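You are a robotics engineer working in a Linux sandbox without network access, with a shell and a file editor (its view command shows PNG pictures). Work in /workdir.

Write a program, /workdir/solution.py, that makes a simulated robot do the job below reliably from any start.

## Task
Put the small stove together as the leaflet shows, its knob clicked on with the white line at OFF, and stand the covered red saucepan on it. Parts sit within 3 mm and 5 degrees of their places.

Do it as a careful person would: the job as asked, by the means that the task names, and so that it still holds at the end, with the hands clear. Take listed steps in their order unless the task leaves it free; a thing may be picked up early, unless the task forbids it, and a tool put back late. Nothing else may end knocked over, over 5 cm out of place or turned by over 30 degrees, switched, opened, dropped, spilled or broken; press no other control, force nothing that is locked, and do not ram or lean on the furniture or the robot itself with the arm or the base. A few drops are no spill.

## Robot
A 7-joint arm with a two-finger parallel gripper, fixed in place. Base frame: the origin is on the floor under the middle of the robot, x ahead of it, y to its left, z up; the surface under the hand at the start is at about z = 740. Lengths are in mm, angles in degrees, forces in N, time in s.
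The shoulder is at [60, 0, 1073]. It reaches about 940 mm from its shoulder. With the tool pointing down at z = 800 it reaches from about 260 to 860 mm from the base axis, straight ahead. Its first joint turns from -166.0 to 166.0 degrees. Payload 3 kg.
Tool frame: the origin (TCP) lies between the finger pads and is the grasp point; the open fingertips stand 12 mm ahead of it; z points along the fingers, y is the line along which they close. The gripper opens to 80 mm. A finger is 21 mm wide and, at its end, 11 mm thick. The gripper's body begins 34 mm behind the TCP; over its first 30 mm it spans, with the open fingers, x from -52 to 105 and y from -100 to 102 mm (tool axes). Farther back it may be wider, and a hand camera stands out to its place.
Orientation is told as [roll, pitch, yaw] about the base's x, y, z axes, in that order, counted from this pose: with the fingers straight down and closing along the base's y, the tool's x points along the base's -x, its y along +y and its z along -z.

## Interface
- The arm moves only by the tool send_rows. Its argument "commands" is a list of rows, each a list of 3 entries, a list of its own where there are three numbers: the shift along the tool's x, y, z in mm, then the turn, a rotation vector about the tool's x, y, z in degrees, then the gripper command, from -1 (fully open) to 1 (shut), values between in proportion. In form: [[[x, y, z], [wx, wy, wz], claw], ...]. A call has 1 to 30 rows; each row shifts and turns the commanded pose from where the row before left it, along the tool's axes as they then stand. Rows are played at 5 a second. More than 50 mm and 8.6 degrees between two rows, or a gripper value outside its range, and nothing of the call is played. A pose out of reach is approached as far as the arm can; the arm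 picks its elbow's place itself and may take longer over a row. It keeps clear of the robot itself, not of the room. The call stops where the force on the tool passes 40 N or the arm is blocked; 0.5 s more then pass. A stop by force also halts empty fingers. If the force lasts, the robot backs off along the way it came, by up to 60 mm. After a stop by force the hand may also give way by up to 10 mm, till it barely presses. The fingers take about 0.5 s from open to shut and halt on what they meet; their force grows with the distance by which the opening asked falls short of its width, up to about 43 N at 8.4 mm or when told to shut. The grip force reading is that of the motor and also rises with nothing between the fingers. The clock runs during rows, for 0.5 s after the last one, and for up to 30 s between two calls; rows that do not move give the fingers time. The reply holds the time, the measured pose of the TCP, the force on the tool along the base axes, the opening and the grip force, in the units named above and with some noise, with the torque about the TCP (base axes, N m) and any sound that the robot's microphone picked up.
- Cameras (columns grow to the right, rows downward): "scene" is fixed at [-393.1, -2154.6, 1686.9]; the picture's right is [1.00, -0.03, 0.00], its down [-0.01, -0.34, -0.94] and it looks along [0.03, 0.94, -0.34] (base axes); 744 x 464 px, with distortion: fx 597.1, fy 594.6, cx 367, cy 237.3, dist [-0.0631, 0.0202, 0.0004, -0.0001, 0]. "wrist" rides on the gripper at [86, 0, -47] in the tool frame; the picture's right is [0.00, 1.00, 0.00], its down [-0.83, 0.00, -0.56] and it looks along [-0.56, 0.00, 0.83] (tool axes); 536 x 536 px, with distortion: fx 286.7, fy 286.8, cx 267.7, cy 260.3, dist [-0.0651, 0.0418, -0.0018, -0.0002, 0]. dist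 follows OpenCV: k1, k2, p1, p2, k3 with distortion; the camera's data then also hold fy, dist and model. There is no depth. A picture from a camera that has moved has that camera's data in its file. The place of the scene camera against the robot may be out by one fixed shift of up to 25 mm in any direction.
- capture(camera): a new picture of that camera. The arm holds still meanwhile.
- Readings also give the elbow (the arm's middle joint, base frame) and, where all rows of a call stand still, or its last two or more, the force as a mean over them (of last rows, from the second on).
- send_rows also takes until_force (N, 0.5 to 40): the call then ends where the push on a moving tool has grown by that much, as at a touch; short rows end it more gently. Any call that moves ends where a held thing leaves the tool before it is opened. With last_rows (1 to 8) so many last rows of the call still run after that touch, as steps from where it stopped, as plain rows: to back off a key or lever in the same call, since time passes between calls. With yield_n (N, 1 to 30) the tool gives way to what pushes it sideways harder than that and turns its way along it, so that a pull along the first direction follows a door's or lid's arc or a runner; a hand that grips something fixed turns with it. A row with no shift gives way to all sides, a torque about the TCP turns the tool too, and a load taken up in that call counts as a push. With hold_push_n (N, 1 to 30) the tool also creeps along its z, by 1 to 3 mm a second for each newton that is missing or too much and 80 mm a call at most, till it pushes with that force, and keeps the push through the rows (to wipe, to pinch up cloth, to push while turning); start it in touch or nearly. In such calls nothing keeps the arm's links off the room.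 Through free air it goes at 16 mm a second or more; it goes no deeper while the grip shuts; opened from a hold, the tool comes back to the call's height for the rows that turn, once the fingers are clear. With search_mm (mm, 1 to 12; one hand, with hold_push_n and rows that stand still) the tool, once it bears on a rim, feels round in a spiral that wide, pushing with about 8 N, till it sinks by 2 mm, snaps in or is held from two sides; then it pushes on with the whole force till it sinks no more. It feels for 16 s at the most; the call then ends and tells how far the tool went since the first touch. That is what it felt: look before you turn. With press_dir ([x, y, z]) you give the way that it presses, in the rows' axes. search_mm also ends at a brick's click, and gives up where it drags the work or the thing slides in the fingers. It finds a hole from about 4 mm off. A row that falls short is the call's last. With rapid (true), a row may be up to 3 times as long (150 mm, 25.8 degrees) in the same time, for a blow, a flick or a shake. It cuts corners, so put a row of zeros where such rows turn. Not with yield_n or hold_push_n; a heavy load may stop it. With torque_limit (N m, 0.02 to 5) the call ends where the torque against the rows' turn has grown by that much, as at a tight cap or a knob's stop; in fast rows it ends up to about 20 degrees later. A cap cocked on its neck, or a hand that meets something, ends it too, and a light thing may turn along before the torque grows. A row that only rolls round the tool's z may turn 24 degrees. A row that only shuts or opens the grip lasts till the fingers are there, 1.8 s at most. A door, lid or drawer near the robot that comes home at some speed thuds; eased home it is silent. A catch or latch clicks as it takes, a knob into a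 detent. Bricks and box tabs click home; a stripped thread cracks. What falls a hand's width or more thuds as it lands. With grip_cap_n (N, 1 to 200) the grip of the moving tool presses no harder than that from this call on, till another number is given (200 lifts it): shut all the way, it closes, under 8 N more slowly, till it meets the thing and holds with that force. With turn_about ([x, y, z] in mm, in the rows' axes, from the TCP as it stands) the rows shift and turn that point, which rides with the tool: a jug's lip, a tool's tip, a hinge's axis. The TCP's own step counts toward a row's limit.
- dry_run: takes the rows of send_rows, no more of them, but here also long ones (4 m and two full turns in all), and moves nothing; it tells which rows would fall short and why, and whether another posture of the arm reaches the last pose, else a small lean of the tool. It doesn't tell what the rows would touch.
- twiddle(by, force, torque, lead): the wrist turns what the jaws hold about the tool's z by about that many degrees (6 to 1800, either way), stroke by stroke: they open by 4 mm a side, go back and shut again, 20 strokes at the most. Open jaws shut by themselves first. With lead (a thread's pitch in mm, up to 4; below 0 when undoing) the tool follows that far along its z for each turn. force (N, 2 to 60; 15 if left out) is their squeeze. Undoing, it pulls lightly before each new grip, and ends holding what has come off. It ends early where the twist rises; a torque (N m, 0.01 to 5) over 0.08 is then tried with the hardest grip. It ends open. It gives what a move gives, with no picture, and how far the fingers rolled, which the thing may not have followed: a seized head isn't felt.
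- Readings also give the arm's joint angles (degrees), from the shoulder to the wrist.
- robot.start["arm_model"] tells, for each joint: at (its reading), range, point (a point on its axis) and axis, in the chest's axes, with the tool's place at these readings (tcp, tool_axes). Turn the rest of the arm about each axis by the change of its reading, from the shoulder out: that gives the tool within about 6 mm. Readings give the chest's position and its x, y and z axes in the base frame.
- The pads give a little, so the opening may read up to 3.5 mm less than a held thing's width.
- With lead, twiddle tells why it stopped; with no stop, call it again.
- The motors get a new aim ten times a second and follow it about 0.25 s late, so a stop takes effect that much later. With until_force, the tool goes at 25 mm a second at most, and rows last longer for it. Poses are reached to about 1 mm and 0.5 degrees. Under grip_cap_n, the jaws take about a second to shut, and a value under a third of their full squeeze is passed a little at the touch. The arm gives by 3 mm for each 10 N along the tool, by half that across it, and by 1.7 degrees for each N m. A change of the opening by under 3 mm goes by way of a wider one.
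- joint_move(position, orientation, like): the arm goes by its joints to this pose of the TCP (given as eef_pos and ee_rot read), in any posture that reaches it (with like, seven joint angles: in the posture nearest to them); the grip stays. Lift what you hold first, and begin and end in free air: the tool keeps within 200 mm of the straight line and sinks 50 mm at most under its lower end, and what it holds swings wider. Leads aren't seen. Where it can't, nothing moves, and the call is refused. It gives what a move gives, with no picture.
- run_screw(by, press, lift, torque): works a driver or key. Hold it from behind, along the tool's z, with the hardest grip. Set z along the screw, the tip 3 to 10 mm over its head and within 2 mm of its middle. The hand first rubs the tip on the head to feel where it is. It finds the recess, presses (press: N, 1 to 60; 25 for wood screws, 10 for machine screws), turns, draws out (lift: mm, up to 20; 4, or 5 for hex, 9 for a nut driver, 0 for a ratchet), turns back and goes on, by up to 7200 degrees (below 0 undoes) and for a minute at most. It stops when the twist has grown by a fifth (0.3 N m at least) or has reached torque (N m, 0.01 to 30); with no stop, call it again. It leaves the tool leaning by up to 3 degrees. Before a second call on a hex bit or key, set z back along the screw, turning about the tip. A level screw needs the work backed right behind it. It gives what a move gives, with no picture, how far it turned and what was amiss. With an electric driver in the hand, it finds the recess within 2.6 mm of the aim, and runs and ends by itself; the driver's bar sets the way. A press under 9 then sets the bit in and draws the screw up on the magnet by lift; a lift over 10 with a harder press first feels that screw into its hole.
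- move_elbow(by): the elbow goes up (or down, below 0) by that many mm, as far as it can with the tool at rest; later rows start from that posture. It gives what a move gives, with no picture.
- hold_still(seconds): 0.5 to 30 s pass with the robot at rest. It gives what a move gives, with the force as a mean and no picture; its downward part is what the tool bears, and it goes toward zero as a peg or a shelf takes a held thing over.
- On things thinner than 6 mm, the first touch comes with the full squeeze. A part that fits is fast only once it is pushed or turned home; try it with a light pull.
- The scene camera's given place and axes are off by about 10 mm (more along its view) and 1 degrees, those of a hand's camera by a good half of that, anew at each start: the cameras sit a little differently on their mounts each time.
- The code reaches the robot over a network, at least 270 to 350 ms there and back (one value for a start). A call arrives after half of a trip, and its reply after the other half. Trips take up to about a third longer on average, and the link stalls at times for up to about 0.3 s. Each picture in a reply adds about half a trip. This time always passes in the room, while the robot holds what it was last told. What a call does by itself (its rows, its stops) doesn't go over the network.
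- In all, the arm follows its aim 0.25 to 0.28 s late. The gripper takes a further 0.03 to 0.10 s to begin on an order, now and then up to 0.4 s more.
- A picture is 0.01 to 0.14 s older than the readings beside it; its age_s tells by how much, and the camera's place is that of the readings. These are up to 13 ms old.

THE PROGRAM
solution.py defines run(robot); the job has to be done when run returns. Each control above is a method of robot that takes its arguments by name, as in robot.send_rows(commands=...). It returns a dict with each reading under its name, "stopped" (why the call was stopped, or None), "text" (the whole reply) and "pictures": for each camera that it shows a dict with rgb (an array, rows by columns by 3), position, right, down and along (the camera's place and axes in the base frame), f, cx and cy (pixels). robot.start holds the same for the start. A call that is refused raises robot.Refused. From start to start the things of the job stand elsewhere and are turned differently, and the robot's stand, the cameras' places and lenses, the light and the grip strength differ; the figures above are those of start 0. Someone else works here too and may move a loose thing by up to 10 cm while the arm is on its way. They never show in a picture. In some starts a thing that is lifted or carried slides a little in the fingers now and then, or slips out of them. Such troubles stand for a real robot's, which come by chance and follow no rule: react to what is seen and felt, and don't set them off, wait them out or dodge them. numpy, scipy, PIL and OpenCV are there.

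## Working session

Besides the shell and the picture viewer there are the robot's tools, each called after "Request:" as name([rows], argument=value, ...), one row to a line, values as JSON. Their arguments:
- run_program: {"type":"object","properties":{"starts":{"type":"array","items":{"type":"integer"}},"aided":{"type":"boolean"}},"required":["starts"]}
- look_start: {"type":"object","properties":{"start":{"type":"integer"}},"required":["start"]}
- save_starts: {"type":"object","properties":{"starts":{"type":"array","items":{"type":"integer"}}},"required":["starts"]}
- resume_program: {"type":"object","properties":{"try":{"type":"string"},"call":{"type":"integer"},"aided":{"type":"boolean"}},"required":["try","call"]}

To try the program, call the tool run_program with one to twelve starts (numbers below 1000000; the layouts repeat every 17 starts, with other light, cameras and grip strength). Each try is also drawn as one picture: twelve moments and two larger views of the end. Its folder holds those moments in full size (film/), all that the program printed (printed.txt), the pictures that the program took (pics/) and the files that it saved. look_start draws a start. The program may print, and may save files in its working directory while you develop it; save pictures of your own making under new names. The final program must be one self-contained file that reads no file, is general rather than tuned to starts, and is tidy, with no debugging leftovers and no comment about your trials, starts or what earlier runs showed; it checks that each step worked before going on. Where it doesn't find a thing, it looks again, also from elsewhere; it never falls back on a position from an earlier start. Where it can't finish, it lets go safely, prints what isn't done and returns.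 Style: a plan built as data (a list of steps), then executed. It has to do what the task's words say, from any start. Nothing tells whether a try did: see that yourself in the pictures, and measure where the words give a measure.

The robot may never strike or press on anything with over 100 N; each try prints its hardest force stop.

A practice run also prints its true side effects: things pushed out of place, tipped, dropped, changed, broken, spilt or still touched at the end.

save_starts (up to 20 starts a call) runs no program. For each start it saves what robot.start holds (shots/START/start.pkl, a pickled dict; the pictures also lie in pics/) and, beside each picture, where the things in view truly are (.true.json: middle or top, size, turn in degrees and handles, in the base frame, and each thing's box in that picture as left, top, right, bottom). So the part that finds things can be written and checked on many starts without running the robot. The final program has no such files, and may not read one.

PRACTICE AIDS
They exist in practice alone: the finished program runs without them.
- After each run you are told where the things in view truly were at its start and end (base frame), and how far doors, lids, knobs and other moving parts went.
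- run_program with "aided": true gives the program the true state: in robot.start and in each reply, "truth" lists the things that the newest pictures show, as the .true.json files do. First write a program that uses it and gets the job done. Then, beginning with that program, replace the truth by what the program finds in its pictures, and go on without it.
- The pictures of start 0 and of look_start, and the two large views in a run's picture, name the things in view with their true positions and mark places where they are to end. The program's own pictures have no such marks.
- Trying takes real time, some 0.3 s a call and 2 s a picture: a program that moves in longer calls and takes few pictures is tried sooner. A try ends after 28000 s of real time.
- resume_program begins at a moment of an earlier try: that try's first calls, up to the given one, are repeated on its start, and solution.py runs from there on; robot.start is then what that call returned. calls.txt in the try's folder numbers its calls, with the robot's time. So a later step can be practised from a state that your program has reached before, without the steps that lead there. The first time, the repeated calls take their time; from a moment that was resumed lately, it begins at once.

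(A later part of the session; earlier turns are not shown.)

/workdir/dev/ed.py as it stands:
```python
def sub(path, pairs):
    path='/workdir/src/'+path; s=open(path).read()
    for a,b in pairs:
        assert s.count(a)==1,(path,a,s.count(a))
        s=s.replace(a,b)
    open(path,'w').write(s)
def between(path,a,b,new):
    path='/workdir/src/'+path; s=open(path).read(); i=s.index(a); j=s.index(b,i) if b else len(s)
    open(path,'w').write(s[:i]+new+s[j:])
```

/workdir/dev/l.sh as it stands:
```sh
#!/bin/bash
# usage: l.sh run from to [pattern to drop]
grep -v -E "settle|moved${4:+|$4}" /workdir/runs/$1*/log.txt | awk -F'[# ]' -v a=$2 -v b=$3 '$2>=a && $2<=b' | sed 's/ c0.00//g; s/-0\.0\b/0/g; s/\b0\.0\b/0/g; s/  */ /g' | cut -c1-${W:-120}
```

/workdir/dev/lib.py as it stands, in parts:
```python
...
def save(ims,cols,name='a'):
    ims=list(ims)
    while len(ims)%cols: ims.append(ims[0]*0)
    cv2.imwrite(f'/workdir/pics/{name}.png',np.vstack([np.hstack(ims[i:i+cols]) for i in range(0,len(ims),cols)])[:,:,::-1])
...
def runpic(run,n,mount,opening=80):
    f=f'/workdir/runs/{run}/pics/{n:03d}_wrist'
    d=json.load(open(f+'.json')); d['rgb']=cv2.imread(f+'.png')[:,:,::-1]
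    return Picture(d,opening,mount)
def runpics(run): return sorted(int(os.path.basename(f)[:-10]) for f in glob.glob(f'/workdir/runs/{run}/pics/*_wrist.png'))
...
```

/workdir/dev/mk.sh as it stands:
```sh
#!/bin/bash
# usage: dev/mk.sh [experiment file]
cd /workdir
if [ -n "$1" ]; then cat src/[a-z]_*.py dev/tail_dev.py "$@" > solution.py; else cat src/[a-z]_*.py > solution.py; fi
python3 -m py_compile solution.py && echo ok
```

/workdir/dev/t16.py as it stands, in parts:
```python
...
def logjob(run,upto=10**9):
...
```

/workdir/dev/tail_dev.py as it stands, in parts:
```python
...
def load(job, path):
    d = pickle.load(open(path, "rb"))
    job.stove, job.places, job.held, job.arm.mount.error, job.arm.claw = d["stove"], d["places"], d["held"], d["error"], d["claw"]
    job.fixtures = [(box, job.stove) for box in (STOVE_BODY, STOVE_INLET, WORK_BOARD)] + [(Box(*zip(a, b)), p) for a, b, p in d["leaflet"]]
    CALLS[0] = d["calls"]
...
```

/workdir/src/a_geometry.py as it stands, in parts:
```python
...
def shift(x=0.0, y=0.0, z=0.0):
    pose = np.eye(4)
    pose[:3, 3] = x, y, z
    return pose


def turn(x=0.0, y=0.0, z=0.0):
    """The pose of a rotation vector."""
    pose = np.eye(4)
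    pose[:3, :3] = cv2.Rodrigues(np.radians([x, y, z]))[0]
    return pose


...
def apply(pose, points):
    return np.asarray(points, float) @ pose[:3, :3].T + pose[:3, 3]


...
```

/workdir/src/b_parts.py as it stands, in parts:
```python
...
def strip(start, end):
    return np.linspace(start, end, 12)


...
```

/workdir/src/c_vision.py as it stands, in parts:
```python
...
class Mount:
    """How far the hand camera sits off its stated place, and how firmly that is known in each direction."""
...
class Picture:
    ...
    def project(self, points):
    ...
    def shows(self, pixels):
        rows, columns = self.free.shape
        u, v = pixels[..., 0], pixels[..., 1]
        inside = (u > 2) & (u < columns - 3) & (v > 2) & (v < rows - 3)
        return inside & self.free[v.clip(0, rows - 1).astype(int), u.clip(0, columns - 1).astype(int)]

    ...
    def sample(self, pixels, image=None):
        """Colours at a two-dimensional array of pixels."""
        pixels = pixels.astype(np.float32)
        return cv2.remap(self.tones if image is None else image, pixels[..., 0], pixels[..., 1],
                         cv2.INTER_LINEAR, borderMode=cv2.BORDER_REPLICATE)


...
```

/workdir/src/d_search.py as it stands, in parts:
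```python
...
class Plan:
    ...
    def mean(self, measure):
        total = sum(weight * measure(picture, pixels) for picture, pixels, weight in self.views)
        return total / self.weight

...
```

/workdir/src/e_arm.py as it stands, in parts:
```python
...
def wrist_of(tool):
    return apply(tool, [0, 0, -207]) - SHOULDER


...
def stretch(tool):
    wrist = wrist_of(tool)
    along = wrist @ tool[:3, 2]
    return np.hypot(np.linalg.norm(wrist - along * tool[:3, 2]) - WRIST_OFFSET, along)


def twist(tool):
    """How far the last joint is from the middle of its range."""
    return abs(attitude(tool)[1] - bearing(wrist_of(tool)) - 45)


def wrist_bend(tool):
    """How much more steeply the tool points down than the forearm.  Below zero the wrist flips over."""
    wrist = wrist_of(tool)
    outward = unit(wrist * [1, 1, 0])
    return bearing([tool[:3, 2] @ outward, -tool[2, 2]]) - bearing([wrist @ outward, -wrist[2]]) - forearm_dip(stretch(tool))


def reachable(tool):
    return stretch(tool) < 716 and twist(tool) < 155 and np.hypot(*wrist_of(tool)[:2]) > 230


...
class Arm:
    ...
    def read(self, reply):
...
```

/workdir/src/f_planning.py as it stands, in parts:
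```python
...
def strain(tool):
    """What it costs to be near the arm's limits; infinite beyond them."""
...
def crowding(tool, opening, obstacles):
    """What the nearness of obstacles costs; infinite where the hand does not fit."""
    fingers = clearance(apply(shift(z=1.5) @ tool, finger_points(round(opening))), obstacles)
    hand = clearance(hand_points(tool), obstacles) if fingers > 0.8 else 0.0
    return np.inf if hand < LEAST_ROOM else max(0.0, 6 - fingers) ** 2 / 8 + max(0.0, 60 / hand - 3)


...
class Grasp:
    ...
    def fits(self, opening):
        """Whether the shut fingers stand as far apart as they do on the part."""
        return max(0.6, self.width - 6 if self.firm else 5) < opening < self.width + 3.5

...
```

```bash
cd /workdir; W=130 dev/l.sh 034_start19 195 398 'settle|measure|found' | cut -c1-150; grep -E "^#(27[2-8]|36[5-9]) " runs/034_start19/arm.txt | cut -c1-260
```

```text
#195 at grasp None (0.1 0.4 0.1|0 0.1 0.1)
#197 gripped 30.7 [0.3 0.3 0.5] (-0.1 0.1 0|0 0 0)
#200 held knob [s0.79 c1.00 n107] (0.3 0.1 -0.5|-0.2 0.1 0)
#201 dry 16 would fall short: row 13, 14, 15, 16 (row 13: joint 2, 7 at its end (1 is at the shoulder); short by 7.0 mm and 4.0 de
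#202 dry 16 would fall short: row 13, 14, 15, 16 (row 13: the arm would meet the robot's body; short by 7.0 mm and 1.0 degrees; an
#203 dry 16 would fall short: row 14, 15, 16 (row 14: the arm would meet the robot's body; short by 25.0 mm and 0 degrees; another
#204 dry 16 would fall short: row 15, 16 (row 15: the arm would meet the robot's body; short by 47.0 mm and 0 degrees; another pos
#205 dry 18 would fall short: row 15, 16, 17, 18 (row 15: the arm would meet the robot's body; short by 7.0 mm and 1.0 degrees; an
#206 dry 16 would fall short: row 15, 16 (row 15: the arm would meet the robot's body; short by 5.0 mm and 0 degrees; another post
#207 dry 18 would fall short: row 17, 18 (row 17: the arm would meet the robot's body; short by 51.0 mm and 0 degrees; another pos
#208 dry 16 would fall short: row 14, 15, 16 (row 14: the arm would meet the robot's body; short by 41.0 mm and 0 degrees; another
#209 dry 16 would fall short: row 11, 12, 13, 14, 15, 16 (row 11: the arm would meet the robot's body; short by 4.0 mm and 2.0 deg
#210 dry 16 would fall short: row 14, 15, 16 (row 14: the arm would meet the robot's body; short by 10.0 mm and 0 degrees; another
#210 TROUBLE there is no room to put the knob down
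#233 closely knob 4 [s0.71 c0.99 n492] 127 0.7 upright [s0.29 c0.55 n526] 4.5
#234 dry 20 would fall short: row 15, 16, 17, 18, 19, 20 (row 15: the arm would meet the robot's body; short by 17.0 mm and 13.0 d
#235 dry 20 would fall short: row 14, 15, 16, 17, 18, 19, 20 (row 14: the arm would meet the robot's body; short by 12.0 mm and 10
#236 dry 20 would fall short: row 15, 16, 17, 18, 19, 20 (row 15: the arm would meet the robot's body; short by 13.0 mm and 10.0 d
#237 dry 20 would fall short: row 15, 16, 17, 18, 19, 20 (row 15: the arm would meet the robot's body; short by 9.0 mm and 6.0 deg
#238 dry 22 would fall short: row 19, 20, 21, 22 (row 19: the arm would meet the robot's body; short by 7.0 mm and 1.0 degrees; an
#239 dry 20 would fall short: row 19, 20 (row 19: the arm would meet the robot's body; short by 10.0 mm and 0 degrees; another pos
#240 dry 22 would fall short: row 21, 22 (row 21: the arm would meet the robot's body; short by 47.0 mm and 0 degrees; another pos
#241 dry 20 would fall short: row 18, 19, 20 (row 18: the arm would meet the robot's body; short by 40.0 mm and 0 degrees; another
#242 dry 20 would fall short: row 14, 15, 16, 17, 18, 19, 20 (row 14: the arm would meet the robot's body; short by 14.0 mm and 10
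#243 dry 20 would fall short: row 18, 19, 20 (row 18: the arm would meet the robot's body; short by 17.0 mm and 0 degrees; another
#243 TROUBLE there is no room to put the knob down
#246 grasp knob 41.56 (212.5 611.4 769.3|-42.4 15.4 134.5) 31.6 False
#253 at grasp None (0 -0.3 0.2|-0.2 -0.2 -0.1)
#255 gripped 30.6 [-0.1 0.6 -0.1] (0.1 -0.1 0.2|0.1 0.1 0)
#258 held knob [s0.77 c0.97 n112] (-0.2 0 -0.1|-0.2 0.2 0)
#259 dry 17 would fall short: row 14, 15, 16, 17 (row 14: the arm would meet the robot's body; short by 8.0 mm and 0 degrees; anot
#260 dry 16 would fall short: row 12, 13, 14, 15, 16 (row 12: the arm would meet the robot's body; short by 21.0 mm and 13.0 degre
#261 dry 16 would fall short: row 14, 15, 16 (row 14: the arm would meet the robot's body; short by 23.0 mm and 0 degrees; no clea
#262 dry 16 would fall short: row 15, 16 (row 15: the arm would meet the robot's body; short by 46.0 mm and 0 degrees; another pos
#263 dry 18 would fall short: row 15, 16, 17, 18 (row 15: the arm would meet the robot's body; short by 9.0 mm and 0 degrees; anot
#264 dry 16 would fall short: row 16 (row 16: the arm would meet the robot's body; short by 28.0 mm and 0 degrees; another posture
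#265 dry 18 would fall short: row 17, 18 (row 17: the arm would meet the robot's body; short by 41.0 mm and 0 degrees; another pos
#266 dry 16 would fall short: row 14, 15, 16 (row 14: the arm would meet the robot's body; short by 9.0 mm and 0 degrees; another 
#267 dry 16 would fall short: row 14, 15, 16 (row 14: the arm would meet the robot's body; short by 38.0 mm and 0 degrees; another
#268 aside knob (212.9 338.6 833.8|38.1 51.8 95.3) 56 35
#271 held knob [s0.87 c0.98 n109] (-0.3 0 -0.1|-0.5 -0.2 0.2)
#273 down stopped in row 24: [0.8 -0.9 1.2] (0.3 0.2 0.1|0.1 -0.1 -0.2)
#280 dry 19 would fall short: row 3, 4, 5, 6, 7, 8, 9, 10, 11, 12, 13, 14, 15, 16, 17, 18, 19 (row 3: the arm would meet the robot
#281 dry 19 would fall short: row 3, 4, 5, 6, 7, 8, 9, 10, 11, 12, 13, 14, 15, 16, 17, 18, 19 (row 3: the arm would meet the robot
#282 grasp knob 12.22 (218.5 340.5 845.1|0 0 16.0) 31.6 False
#284 TROUBLE the knob is not where it was
#308 closely knob 4 [s0.73 c0.94 n494] 126 0.4 upright [s0.28 c0.42 n526] 3.4
#310 grasp knob 26.97 (245.1 353.5 844.5|-26.2 -15.0 -118.0) 31.6 False
#317 at grasp None (0 0 0.3|-0.1 0 -0.2)
#319 gripped 30.2 [-0.6 0.7 0.2] (0 0 -0.1|0 0 0)
#322 held knob [s0.61 c0.99 n154] (0 0 -0.2|1.4 0 -0.7)
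#323 aside knob (167.0 384.6 831.2|41.0 15.3 42.8) 43 60
#326 held knob [s0.73 c1.00 n155] (-0.1 -0.1 -0.1|0.9 0 -0.3)
#328 down stopped in row 24: [-0.4 0.3 1.7] (0 0.5 0.6|0.2 0 0.1)
#334 grasp burner base 0 (691.3 176.9 771.3|12.7 3.4 59.8) 58 True
#342 at grasp None (0.5 0 0.6|-0.2 0 0.1)
#344 gripped 57.2 [0 -0.9 0.8] (0 -0.1 -0.4|0.2 -0.2 0)
#347 held burner base [s0.75 c0.82 n362] (0 0 -0.1|0 0 0)
#348 aside burner base (212.9 338.6 821.0|0 0 44.9) 0 1
#351 held burner base [s0.70 c0.81 n362] (0 0 -0.1|0 0 0)
#352 down stopped in row 23: [0.5 -0.4 -0.2] (0.7 0.5 0.4|-0.1 0.1 0)
#368 at grasp stopped in row 9: (0.3 0.3 -9.3|0.1 0.1 -0.1)
#368 TROUBLE the hand met something on its way to the burner base
#381 at grasp stopped in row 9: (0.1 0.2 -8.6|0 0.1 -0.1)
#381 TROUBLE the hand met something on its way to the burner base
#393 at grasp stopped in row 9: (-0.5 -0.7 -6.7|0 -0.1 0.2)
#393 TROUBLE the hand met something on its way to the burner base
#396 TROUBLE cannot tip
#397 TROUBLE cannot tip
#398 TROUBLE cannot tip
#272 1r [215.2, 338.9, 870.0] [-0.1, -34.9, 15.9] F[-0.2, 0.0, -0.6] w30.6 q[-6.6, -33.4, 89.1, 170.8, -11.8, -3.4, 82.3] 
#273 27r [215.9, 338.9, 843.8] [-0.1, -34.9, 15.9] F[0.8, -0.9, 1.2] w30.6 q[-17.3, -35.2, 103.0, 169.8, -3.4, -8.6, 79.1] stopped in row 24: the force on the tool changed by as much as was asked; the commanded pose now lies on the row's line, as far along as 
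#274 1r [215.9, 338.9, 843.8] [-0.1, -34.9, 15.9] F[0.2, 0.2, -0.9] w41.6 q[-17.3, -35.3, 103.0, 169.8, -3.4, -8.6, 79.1] 
#275 6r [205.2, 334.7, 860.8] [0.0, -34.9, 15.7] F[-0.2, -0.7, -0.1] w41.6 q[-6.6, -34.0, 94.5, 171.7, -1.8, -4.3, 77.8] the forearm leant on something, up to 33 N | stops so far: 1 | stopped in row 6: the arm was blocked (forearm on the robot's body); the com
#276 1r [205.1, 334.5, 860.8] [0.0, -34.9, 15.7] F[0.5, 0.7, -0.5] w51.7 q[-6.6, -33.9, 94.5, 171.7, -1.7, -4.3, 77.8] the forearm leant on something, up to 16 N | stops so far: 1
#277 6r [205.6, 334.6, 861.6] [0.0, -34.9, 15.7] F[-0.4, -0.6, -0.2] w51.7 q[-6.4, -33.9, 94.2, 171.7, -1.7, -4.2, 77.7] the forearm leant on something, up to 19 N | stops so far: 2 | stopped in row 2: the arm was blocked (forearm on the robot's body); the com
#278 6r [205.6, 334.6, 861.5] [0.0, -34.9, 15.7] F[0.1, 0.3, 0.4] w51.7 q[-6.4, -33.9, 94.2, 171.7, -1.7, -4.2, 77.7] the forearm leant on something, up to 11 N | stops so far: 3 | stopped in row 2: the arm was blocked (arm near the robot's body); the commande
#366 1r [195.5, 357.6, 902.1] [0.2, 53.1, 135.2] F[0.2, 0.0, 0.0] w73.9 q[38.9, 16.0, 48.1, 135.6, -45.9, 84.5, -18.1] stops so far: 3
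#367 7r [196.0, 356.9, 872.6] [0.2, 53.2, 135.2] F[-0.1, 0.1, -0.4] w73.9 q[40.4, 21.2, 45.9, 135.0, -49.2, 83.7, -14.3] stops so far: 3
#368 11r [204.4, 348.0, 862.7] [0.2, 53.1, 135.2] F[0.1, 0.2, -0.1] w73.9 q[39.7, 21.5, 45.0, 136.5, -50.7, 82.1, -13.7] stops so far: 3 | stopped in row 9: the force on the tool changed by as much as was asked; the commanded pose now lies on the row's line, a
#369 1r [204.4, 348.1, 862.7] [0.2, 53.1, 135.2] F[0.5, -0.1, -0.1] w79.5 q[39.7, 21.5, 44.9, 136.4, -50.7, 82.1, -13.7] stops so far: 3
```

```bash
cd /workdir; grep -E "leant|stopped" runs/034_start19/arm.txt | grep -v "force on the tool changed" | cut -c1-230 | head; python3 - <<'E'
import re
for l in open('/workdir/runs/034_start19/arm.txt'):
    m=re.match(r'#(\d+) \d+r (\[.*?\]) (\[.*?\]) F(\[.*?\])',l); p=eval(m[2]); F=eval(m[4])
    if ((p[0]-140)**2+(p[1]-752)**2)**.5<200 and p[2]<830: print(l[:110].strip())
E
```

```text
#275 6r [205.2, 334.7, 860.8] [0.0, -34.9, 15.7] F[-0.2, -0.7, -0.1] w41.6 q[-6.6, -34.0, 94.5, 171.7, -1.8, -4.3, 77.8] the forearm leant on something, up to 33 N | stops so far: 1 | stopped in row 6: the arm was blocked (forearm
#276 1r [205.1, 334.5, 860.8] [0.0, -34.9, 15.7] F[0.5, 0.7, -0.5] w51.7 q[-6.6, -33.9, 94.5, 171.7, -1.7, -4.3, 77.8] the forearm leant on something, up to 16 N | stops so far: 1
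#277 6r [205.6, 334.6, 861.6] [0.0, -34.9, 15.7] F[-0.4, -0.6, -0.2] w51.7 q[-6.4, -33.9, 94.2, 171.7, -1.7, -4.2, 77.7] the forearm leant on something, up to 19 N | stops so far: 2 | stopped in row 2: the arm was blocked (forearm
#278 6r [205.6, 334.6, 861.5] [0.0, -34.9, 15.7] F[0.1, 0.3, 0.4] w51.7 q[-6.4, -33.9, 94.2, 171.7, -1.7, -4.2, 77.7] the forearm leant on something, up to 11 N | stops so far: 3 | stopped in row 2: the arm was blocked (arm near t
#157 7r [214.0, 609.3, 803.3] [0.0, 13.7, 138.3] F[-0.2, -0.3, -0.1] w29.4 q[78.3, 39.0, -0.2, 102.4, -16.3, 4
#159 27r [213.5, 610.0, 778.3] [0.0, 13.7, 138.3] F[0.5, -0.7, 0.2] w29.4 q[79.4, 42.0, -1.4, 101.4, -15.6, 44
#160 1r [213.4, 609.5, 778.3] [0.0, 13.7, 138.3] F[0.2, 0.5, -0.1] w41.7 q[79.4, 41.9, -1.4, 101.6, -15.7, 44.
#161 6r [209.1, 613.9, 802.8] [0.0, 13.7, 138.3] F[0.1, 0.5, 0.3] w41.7 q[79.4, 39.5, -0.8, 101.5, -15.5, 47.1
#191 10r [203.1, 620.3, 821.7] [0.1, 30.9, 139.4] F[0.2, -0.2, 0.4] w79.5 q[81.5, 44.3, 2.5, 89.6, -29.2, 67.7
#193 1r [203.2, 620.3, 821.7] [0.1, 30.9, 139.4] F[-0.2, -0.2, -0.5] w47.4 q[81.5, 44.3, 2.5, 89.7, -29.2, 67.
#194 7r [202.9, 620.0, 791.6] [0.6, 30.6, 139.6] F[0.4, -0.2, -0.2] w47.4 q[81.2, 47.6, 2.6, 88.7, -29.5, 65.7
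#195 11r [212.5, 611.6, 769.6] [0.6, 30.6, 139.6] F[-0.7, -1.1, 0.1] w47.4 q[81.7, 49.0, 0.7, 89.9, -29.1, 62.
#197 1r [212.4, 611.6, 769.6] [0.6, 30.6, 139.6] F[0.3, 0.3, 0.5] w30.7 q[81.7, 49.0, 0.7, 89.9, -29.1, 62.6,
#198 5r [213.2, 611.8, 795.0] [0.6, 30.6, 139.6] F[-0.4, 0.2, 0.0] w30.7 q[81.4, 46.0, 1.1, 91.0, -28.9, 64.3,
#249 10r [200.9, 621.0, 819.3] [-0.6, 36.5, 139.3] F[-0.6, -0.4, -0.4] w79.9 q[83.2, 47.0, 2.5, 86.0, -32.6, 7
#251 1r [200.9, 621.0, 819.4] [-0.6, 36.5, 139.4] F[-0.6, -0.2, -0.5] w47.8 q[83.2, 47.0, 2.5, 86.0, -32.6, 73
#252 7r [201.5, 621.1, 789.0] [0.6, 36.2, 139.7] F[-1.1, -0.5, 0.2] w47.8 q[82.7, 50.7, 2.7, 84.0, -32.3, 71.9
#253 10r [213.0, 611.6, 768.9] [1.1, 36.0, 139.7] F[-0.2, 0.7, -0.1] w47.8 q[81.6, 51.7, 2.4, 85.5, -32.8, 69.
#255 1r [213.2, 611.5, 768.8] [1.0, 36.1, 139.7] F[-0.1, 0.6, -0.1] w30.6 q[81.6, 51.7, 2.4, 85.5, -32.8, 69.5
#256 5r [212.5, 610.7, 793.5] [1.0, 36.1, 139.7] F[-0.4, -0.3, -0.1] w30.6 q[81.4, 48.8, 2.8, 86.9, -32.6, 71.
#415 29r [150.9, 587.1, 823.4] [-0.2, -0.3, 85.3] F[-0.9, -0.8, -2.2] w57.4 q[47.7, 35.3, 33.5, 116.2, -31.9,
#416 7r [150.9, 587.6, 789.7] [-0.1, -0.3, 84.8] F[0.1, 0.1, -1.9] w57.4 q[50.1, 39.3, 30.4, 114.9, -34.6, 34.
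#418 27r [151.1, 588.4, 764.9] [-0.2, -0.4, 84.8] F[0.1, 0.4, 0.2] w57.4 q[51.8, 42.3, 28.2, 113.6, -36.5, 32.
#419 1r [151.1, 588.4, 764.9] [-0.2, -0.4, 84.8] F[0.6, -0.1, 0.6] w68.3 q[51.8, 42.3, 28.2, 113.6, -36.5, 32.
#420 6r [151.0, 587.6, 789.8] [-0.2, -0.4, 84.8] F[-0.9, 0.2, -0.1] w68.3 q[50.3, 39.2, 30.2, 114.9, -34.5, 34
#421 6r [151.2, 588.1, 820.2] [-0.2, -0.4, 84.7] F[-0.4, -0.4, -0.3] w68.3 q[48.4, 35.6, 32.7, 115.9, -31.8, 3
#422 1r [151.0, 588.1, 820.2] [-0.2, -0.4, 84.8] F[-1.4, -0.8, -0.4] w80.0 q[48.4, 35.6, 32.7, 115.9, -31.8, 3
```

```bash
cd /workdir; python3 - <<'E'
exec(open('dev/ed.py').read())
between('f_planning.py','def strain(tool):','def crowding(','''def strain(tool):
    """What it costs to be near the arm's limits; infinite beyond them."""
    length, roll, radius, bend = stretch(tool), twist(tool) / 150, np.hypot(*wrist_of(tool)[:2]), wrist_bend(tool)
    if not reachable(tool) or radius < 290 or bend < -25:
        return np.inf
    return max(0.0, (length - 680) / 20, 2 * (length - 706), (330 - radius) / 10) + roll ** 4 + 0.1 * roll + max(0.0, -5 - bend)


''')
E
cat dev/t32.py; time python3 dev/t32.py firm
```

```text
exec(open('/workdir/dev/t16.py').read().split('if len(sys.argv)')[0])
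print(len(HAND),len(WRIST))
def job(s,k):
    if s in (8,10):
        j=logjob(f'021_start{s}',80)
        for q in PLAN[:k]: j.places[q.part]=j.true_seat(q)
        return j
    return mkjob(s,k)
if len(sys.argv)>1 and sys.argv[1]=='firm':
  PINCH_LIMITS=()
  for s in (0,1,2,3,4,5,6,7,8,9,10,11,12,13,15):
    o=[]
    for k,st in enumerate(PLAN):
        j=job(s,k)
        if st.part not in j.places: o.append('    --  '); continue
        c,g=next(j.grasp_options(st),(np.inf,None))
        o.append(f"{c:5.1f}/{lean(j.places[st.part]@g.pose@DOWN):2.0f}" if g else '  NONE  ')
    j=job(s,0); c,g=next(j.grasp_options(PLAN[5]),(np.inf,None))
    print(f'{s:2d}',*o,'| knob first',round(c,1),apply(inverse(j.stove),j.places['knob'][:3,3]).round(0),flush=True)
1918 162
 0   2.8/24   0.0/ 0   2.7/29   0.1/ 2   0.0/ 0  16.9/29   0.8/ 4   0.4/10 | knob first 16.4 [146.  74.  -0.]
 1   2.0/24   0.0/14   1.5/10   0.2/ 2   0.0/ 0   8.7/10   1.1/ 3   0.4/10 | knob first 3.4 [191.   7.  -5.]
 2   1.0/24   0.0/12   0.0/15   2.6/25   0.1/ 3  15.1/29   1.2/ 3   0.4/10 | knob first 15.1 [ -2. 164.   1.]
 3   1.1/23   0.5/ 5   6.7/12   0.1/ 2   0.0/ 0  16.5/11   1.2/ 3   0.0/ 1 | knob first 14.4 [154. 194.   1.]
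 4   1.5/23   0.0/ 1   0.0/ 1   1.4/ 8   0.0/ 1  13.0/10   1.2/ 3   0.4/10 | knob first 11.9 [161. 189.  -2.]
 5   2.3/23   0.0/ 1   0.6/ 8   3.0/ 8   0.5/10  57.3/33   1.3/ 3   0.4/10 | knob first 57.7 [140. 133.  -1.]
 6   1.1/24   0.0/10   0.0/ 2   0.5/ 3   0.0/ 0  15.9/22   1.2/ 3   0.4/10 | knob first 15.9 [164. 100.  -3.]
 7   2.1/24   3.3/23   0.0/ 1   0.1/21   0.0/ 3   1.3/ 1   1.1/ 3   0.4/10 | knob first 0.9 [  8. 271.  -0.]
 8   2.1/24   0.0/ 0   1.7/12   0.1/ 3   0.4/ 3  22.1/13   1.2/ 3   0.4/10 | knob first 19.3 [149.  50.  -0.]
 9   1.8/23   0.0/ 0   0.5/10     --     0.0/ 0  10.7/ 9   0.6/ 4   0.0/ 0 | knob first 2.1 [123. 180.  -0.]
10   1.2/23   0.0/ 1   2.6/ 9   0.1/ 6   0.0/ 0  20.3/19   1.2/ 3   0.4/10 | knob first 19.4 [140.  33.   0.]
11   1.8/24   0.0/11   0.0/ 1   2.6/13   0.0/ 0   1.8/20   1.2/ 3   0.4/10 | knob first 1.8 [105. 185.   0.]
12   1.3/24   0.0/ 0   2.5/20   0.1/32   0.2/ 0  14.8/29   1.1/ 3   0.4/10 | knob first 15.3 [  3. 172.   1.]
13   1.9/24   0.0/ 1   0.0/ 0   0.1/ 3   0.0/ 3  14.9/20   1.1/ 3   0.4/10 | knob first 2.9 [ 66. 163.  -0.]
15   1.5/24   0.0/ 0   9.2/45   0.1/22   0.0/ 3   2.2/11   1.1/ 3   0.0/ 0 | knob first 2.2 [196.  79.  -6.]
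real	2m32.934s
user	2m32.227s
sys	0m0.096s
```

```bash
cd /workdir; dev/mk.sh dev/full.py
```

```text
ok
```

Request:
run_program(starts=[20,21,22,23], aided=true)

```text
start 20: the program ran to its end; ended at 927 s after 476 calls; force stops 0; side effects: none; picture: runs/035_start20/film.png
truly, at the start (base frame, mm): small steel stove middle [482.0, 429.0, 794.0], turned -46.0 degrees; drip tray middle [254.0, 540.0, 753.0], turned 134.0 degrees; burner base middle [799.0, 156.0, 760.0], turned -143.0 degrees; brass flame ring middle [712.0, 481.0, 753.0], turned 126.0 degrees; burner cap middle [187.0, 624.0, 754.0], turned -40.0 degrees; small pan support middle [335.0, 757.0, 778.0], turned 138.0 degrees; red saucepan middle [608.0, 179.0, 787.0], turned -46.0 degrees; red saucepan lid middle [737.0, 326.0, 764.0], turned -144.0 degrees; stove knob middle [467.0, 700.0, 760.0], turned -141.0 degrees; white work board middle [471.0, 433.0, 743.0], turned -46.0 degrees
truly, at the end (base frame, mm): small steel stove middle [482.0, 429.0, 794.0], turned -46.0 degrees; drip tray middle [492.0, 454.0, 828.0], turned 73.0 degrees; burner base middle [493.0, 454.0, 840.0], turned 156.0 degrees; brass flame ring middle [492.0, 455.0, 859.0], turned -55.0 degrees; small pan support middle [492.0, 454.0, 853.0], turned 135.0 degrees; red saucepan middle [471.0, 507.0, 926.0], turned 114.0 degrees; red saucepan lid middle [493.0, 453.0, 967.0], turned -130.0 degrees; stove knob middle [462.0, 309.0, 837.0], turned -47.0 degrees; white work board middle [471.0, 433.0, 743.0], turned -46.0 degrees
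The stove is put together and the covered saucepan stands on it.
cpu 172
tray 1.0/0 | base 0.9/0 | ring 1.9/0 | cap 0.9/0 | support 1.0/0/1d | knob 0.9/0/-1d | saucepan 2.1/0/0d | lid 0.4/0

start 21: the program ran to its end; ended at 659 s after 352 calls; force stops 0; side effects: none; picture: runs/035_start21/film.png
truly, at the start (base frame, mm): small steel stove middle [341.0, 416.0, 794.0], turned -44.0 degrees; drip tray middle [111.0, 520.0, 753.0], turned 136.0 degrees; burner base middle [723.0, 282.0, 761.0], turned -17.0 degrees; brass flame ring middle [730.0, 143.0, 750.0], turned 96.0 degrees; burner cap middle [36.0, 676.0, 754.0], turned 120.0 degrees; small pan support middle [130.0, 771.0, 778.0], turned 57.0 degrees; red saucepan middle [473.0, 169.0, 787.0], turned -44.0 degrees; red saucepan lid middle [552.0, 329.0, 764.0], turned 136.0 degrees; stove knob middle [330.0, 690.0, 758.0], turned -148.0 degrees; white work board middle [330.0, 419.0, 743.0], turned -44.0 degrees
truly, at the end (base frame, mm): small steel stove middle [341.0, 415.0, 794.0], turned -44.0 degrees; drip tray middle [350.0, 440.0, 828.0], turned 77.0 degrees; burner base middle [352.0, 440.0, 840.0], turned 14.0 degrees; brass flame ring middle [351.0, 440.0, 859.0], turned 142.0 degrees; small pan support middle [352.0, 440.0, 853.0], turned 46.0 degrees; red saucepan middle [327.0, 492.0, 926.0], turned 115.0 degrees; red saucepan lid middle [352.0, 441.0, 967.0], turned -103.0 degrees; stove knob middle [324.0, 295.0, 837.0], turned -45.0 degrees; white work board middle [330.0, 419.0, 743.0], turned -44.0 degrees
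The stove is put together and the covered saucepan stands on it.
cpu 117
tray 0.9/0 | base 1.3/0 | ring 0.5/0 | cap 1.3/0 | support 1.3/0/0d | knob 0.9/0/-1d | saucepan 0.7/0/-1d | lid 1.9/0

start 22: the program ran to its end; ended at 858 s after 457 calls; force stops 0; side effects: none; picture: runs/035_start22/film.png
truly, at the start (base frame, mm): small steel stove middle [418.0, 506.0, 794.0], turned -48.0 degrees; drip tray middle [196.0, 627.0, 753.0], turned 132.0 degrees; burner base middle [684.0, 277.0, 761.0], turned 132.0 degrees; brass flame ring middle [765.0, 319.0, 756.0], turned 6.0 degrees; burner cap middle [34.0, 751.0, 752.0], turned -14.0 degrees; small pan support middle [256.0, 814.0, 778.0], turned 142.0 degrees; red saucepan middle [533.0, 251.0, 787.0], turned -48.0 degrees; red saucepan lid middle [623.0, 405.0, 764.0], turned 132.0 degrees
truly, at the end (base frame, mm): small steel stove middle [418.0, 506.0, 794.0], turned -48.0 degrees; drip tray middle [429.0, 530.0, 828.0], turned 53.0 degrees; burner base middle [430.0, 531.0, 840.0], turned 159.0 degrees; brass flame ring middle [431.0, 530.0, 859.0], turned 18.0 degrees; small pan support middle [429.0, 530.0, 853.0], turned 132.0 degrees; red saucepan middle [408.0, 583.0, 926.0], turned 111.0 degrees; red saucepan lid middle [430.0, 530.0, 967.0], turned -112.0 degrees; stove knob middle [393.0, 387.0, 837.0], turned -48.0 degrees; white work board middle [408.0, 510.0, 743.0], turned -48.0 degrees
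#204 TROUBLE the arm was stopped: stopped in row 21: the held thing left the tool; the commanded pose is now the measured one
The stove is put together and the covered saucepan stands on it.
cpu 186
tray 0.5/0 | base 1.3/0 | ring 1.5/0 | cap 1.5/0 | support 0.5/0/0d | knob 0.4/0/0d | saucepan 1.2/0/-1d | lid 0.5/0

start 23: the program ran to its end; ended at 860 s after 426 calls; force stops 0; side effects: none; picture: runs/035_start23/film.png
truly, at the start (base frame, mm): small steel stove middle [537.0, 108.0, 794.0], turned -90.0 degrees; drip tray middle [427.0, 344.0, 753.0], turned -76.0 degrees; burner base middle [589.0, -317.0, 759.0], turned 169.0 degrees; brass flame ring middle [709.0, -267.0, 756.0], turned 33.0 degrees; burner cap middle [507.0, 612.0, 748.0], turned 15.0 degrees; small pan support middle [644.0, 464.0, 778.0], turned 176.0 degrees; red saucepan middle [452.0, -159.0, 787.0], turned -90.0 degrees; red saucepan lid middle [597.0, -103.0, 764.0], turned -91.0 degrees; stove knob middle [728.0, 218.0, 758.0], turned -135.0 degrees; white work board middle [532.0, 118.0, 743.0], turned -90.0 degrees
truly, at the end (base frame, mm): small steel stove middle [537.0, 108.0, 794.0], turned -90.0 degrees; drip tray middle [561.0, 118.0, 828.0], turned -151.0 degrees; burner base middle [562.0, 117.0, 840.0], turned -131.0 degrees; brass flame ring middle [562.0, 118.0, 859.0], turned 63.0 degrees; small pan support middle [561.0, 118.0, 853.0], turned 180.0 degrees; red saucepan middle [582.0, 171.0, 926.0], turned 70.0 degrees; red saucepan lid middle [563.0, 118.0, 967.0], turned 30.0 degrees; stove knob middle [439.0, 36.0, 837.0], turned -91.0 degrees; white work board middle [532.0, 118.0, 743.0], turned -90.0 degrees
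#100 TROUBLE the burner base is not where it was
The stove is put together and the covered saucepan stands on it.
cpu 182
tray 0.5/0 | base 1.1/0 | ring 0.5/0 | cap 0.5/0 | support 0.5/0/0d | knob 0.5/0/-1d | saucepan 1.6/0/0d | lid 1.5/0
```

```bash
cd /workdir; ls pics | head -50; cat > dev/t55.py <<'E'
import sys; sys.argv=['x','y']
exec(open('/workdir/dev/t16.py').read())
ims=[]
for run in ('035_start23','035_start21'):
    j=logjob(run,80); F=pickle.load(open(f'/workdir/runs/{run}/fits.pkl','rb')); m=Mount(); m.error=F[0]['error']
    fr=j.stove@shift(230)@turn(y=29); best=None
    Y,Z=np.meshgrid(np.linspace(260,-260,1040),np.linspace(300,-20,640)); P=apply(fr,np.stack([0*Y,Y,Z],-1))
    for n in runpics(run)[:20]:
        p=runpic(run,n,m); q=p.project(P[::20,::20]); s=p.shows(q).mean()*abs(q[-1,-1]-q[0,0]).clip(0,500).prod()**.25
        if best is None or s>best[0]: best=(s,p)
    p=best[1]; ims.append(p.sample(p.project(P),p.rgb))
save(ims,1)
E
python3 dev/t55.py
```

```text
a.png
b.png
w0.png
w1.png
w2.png
```

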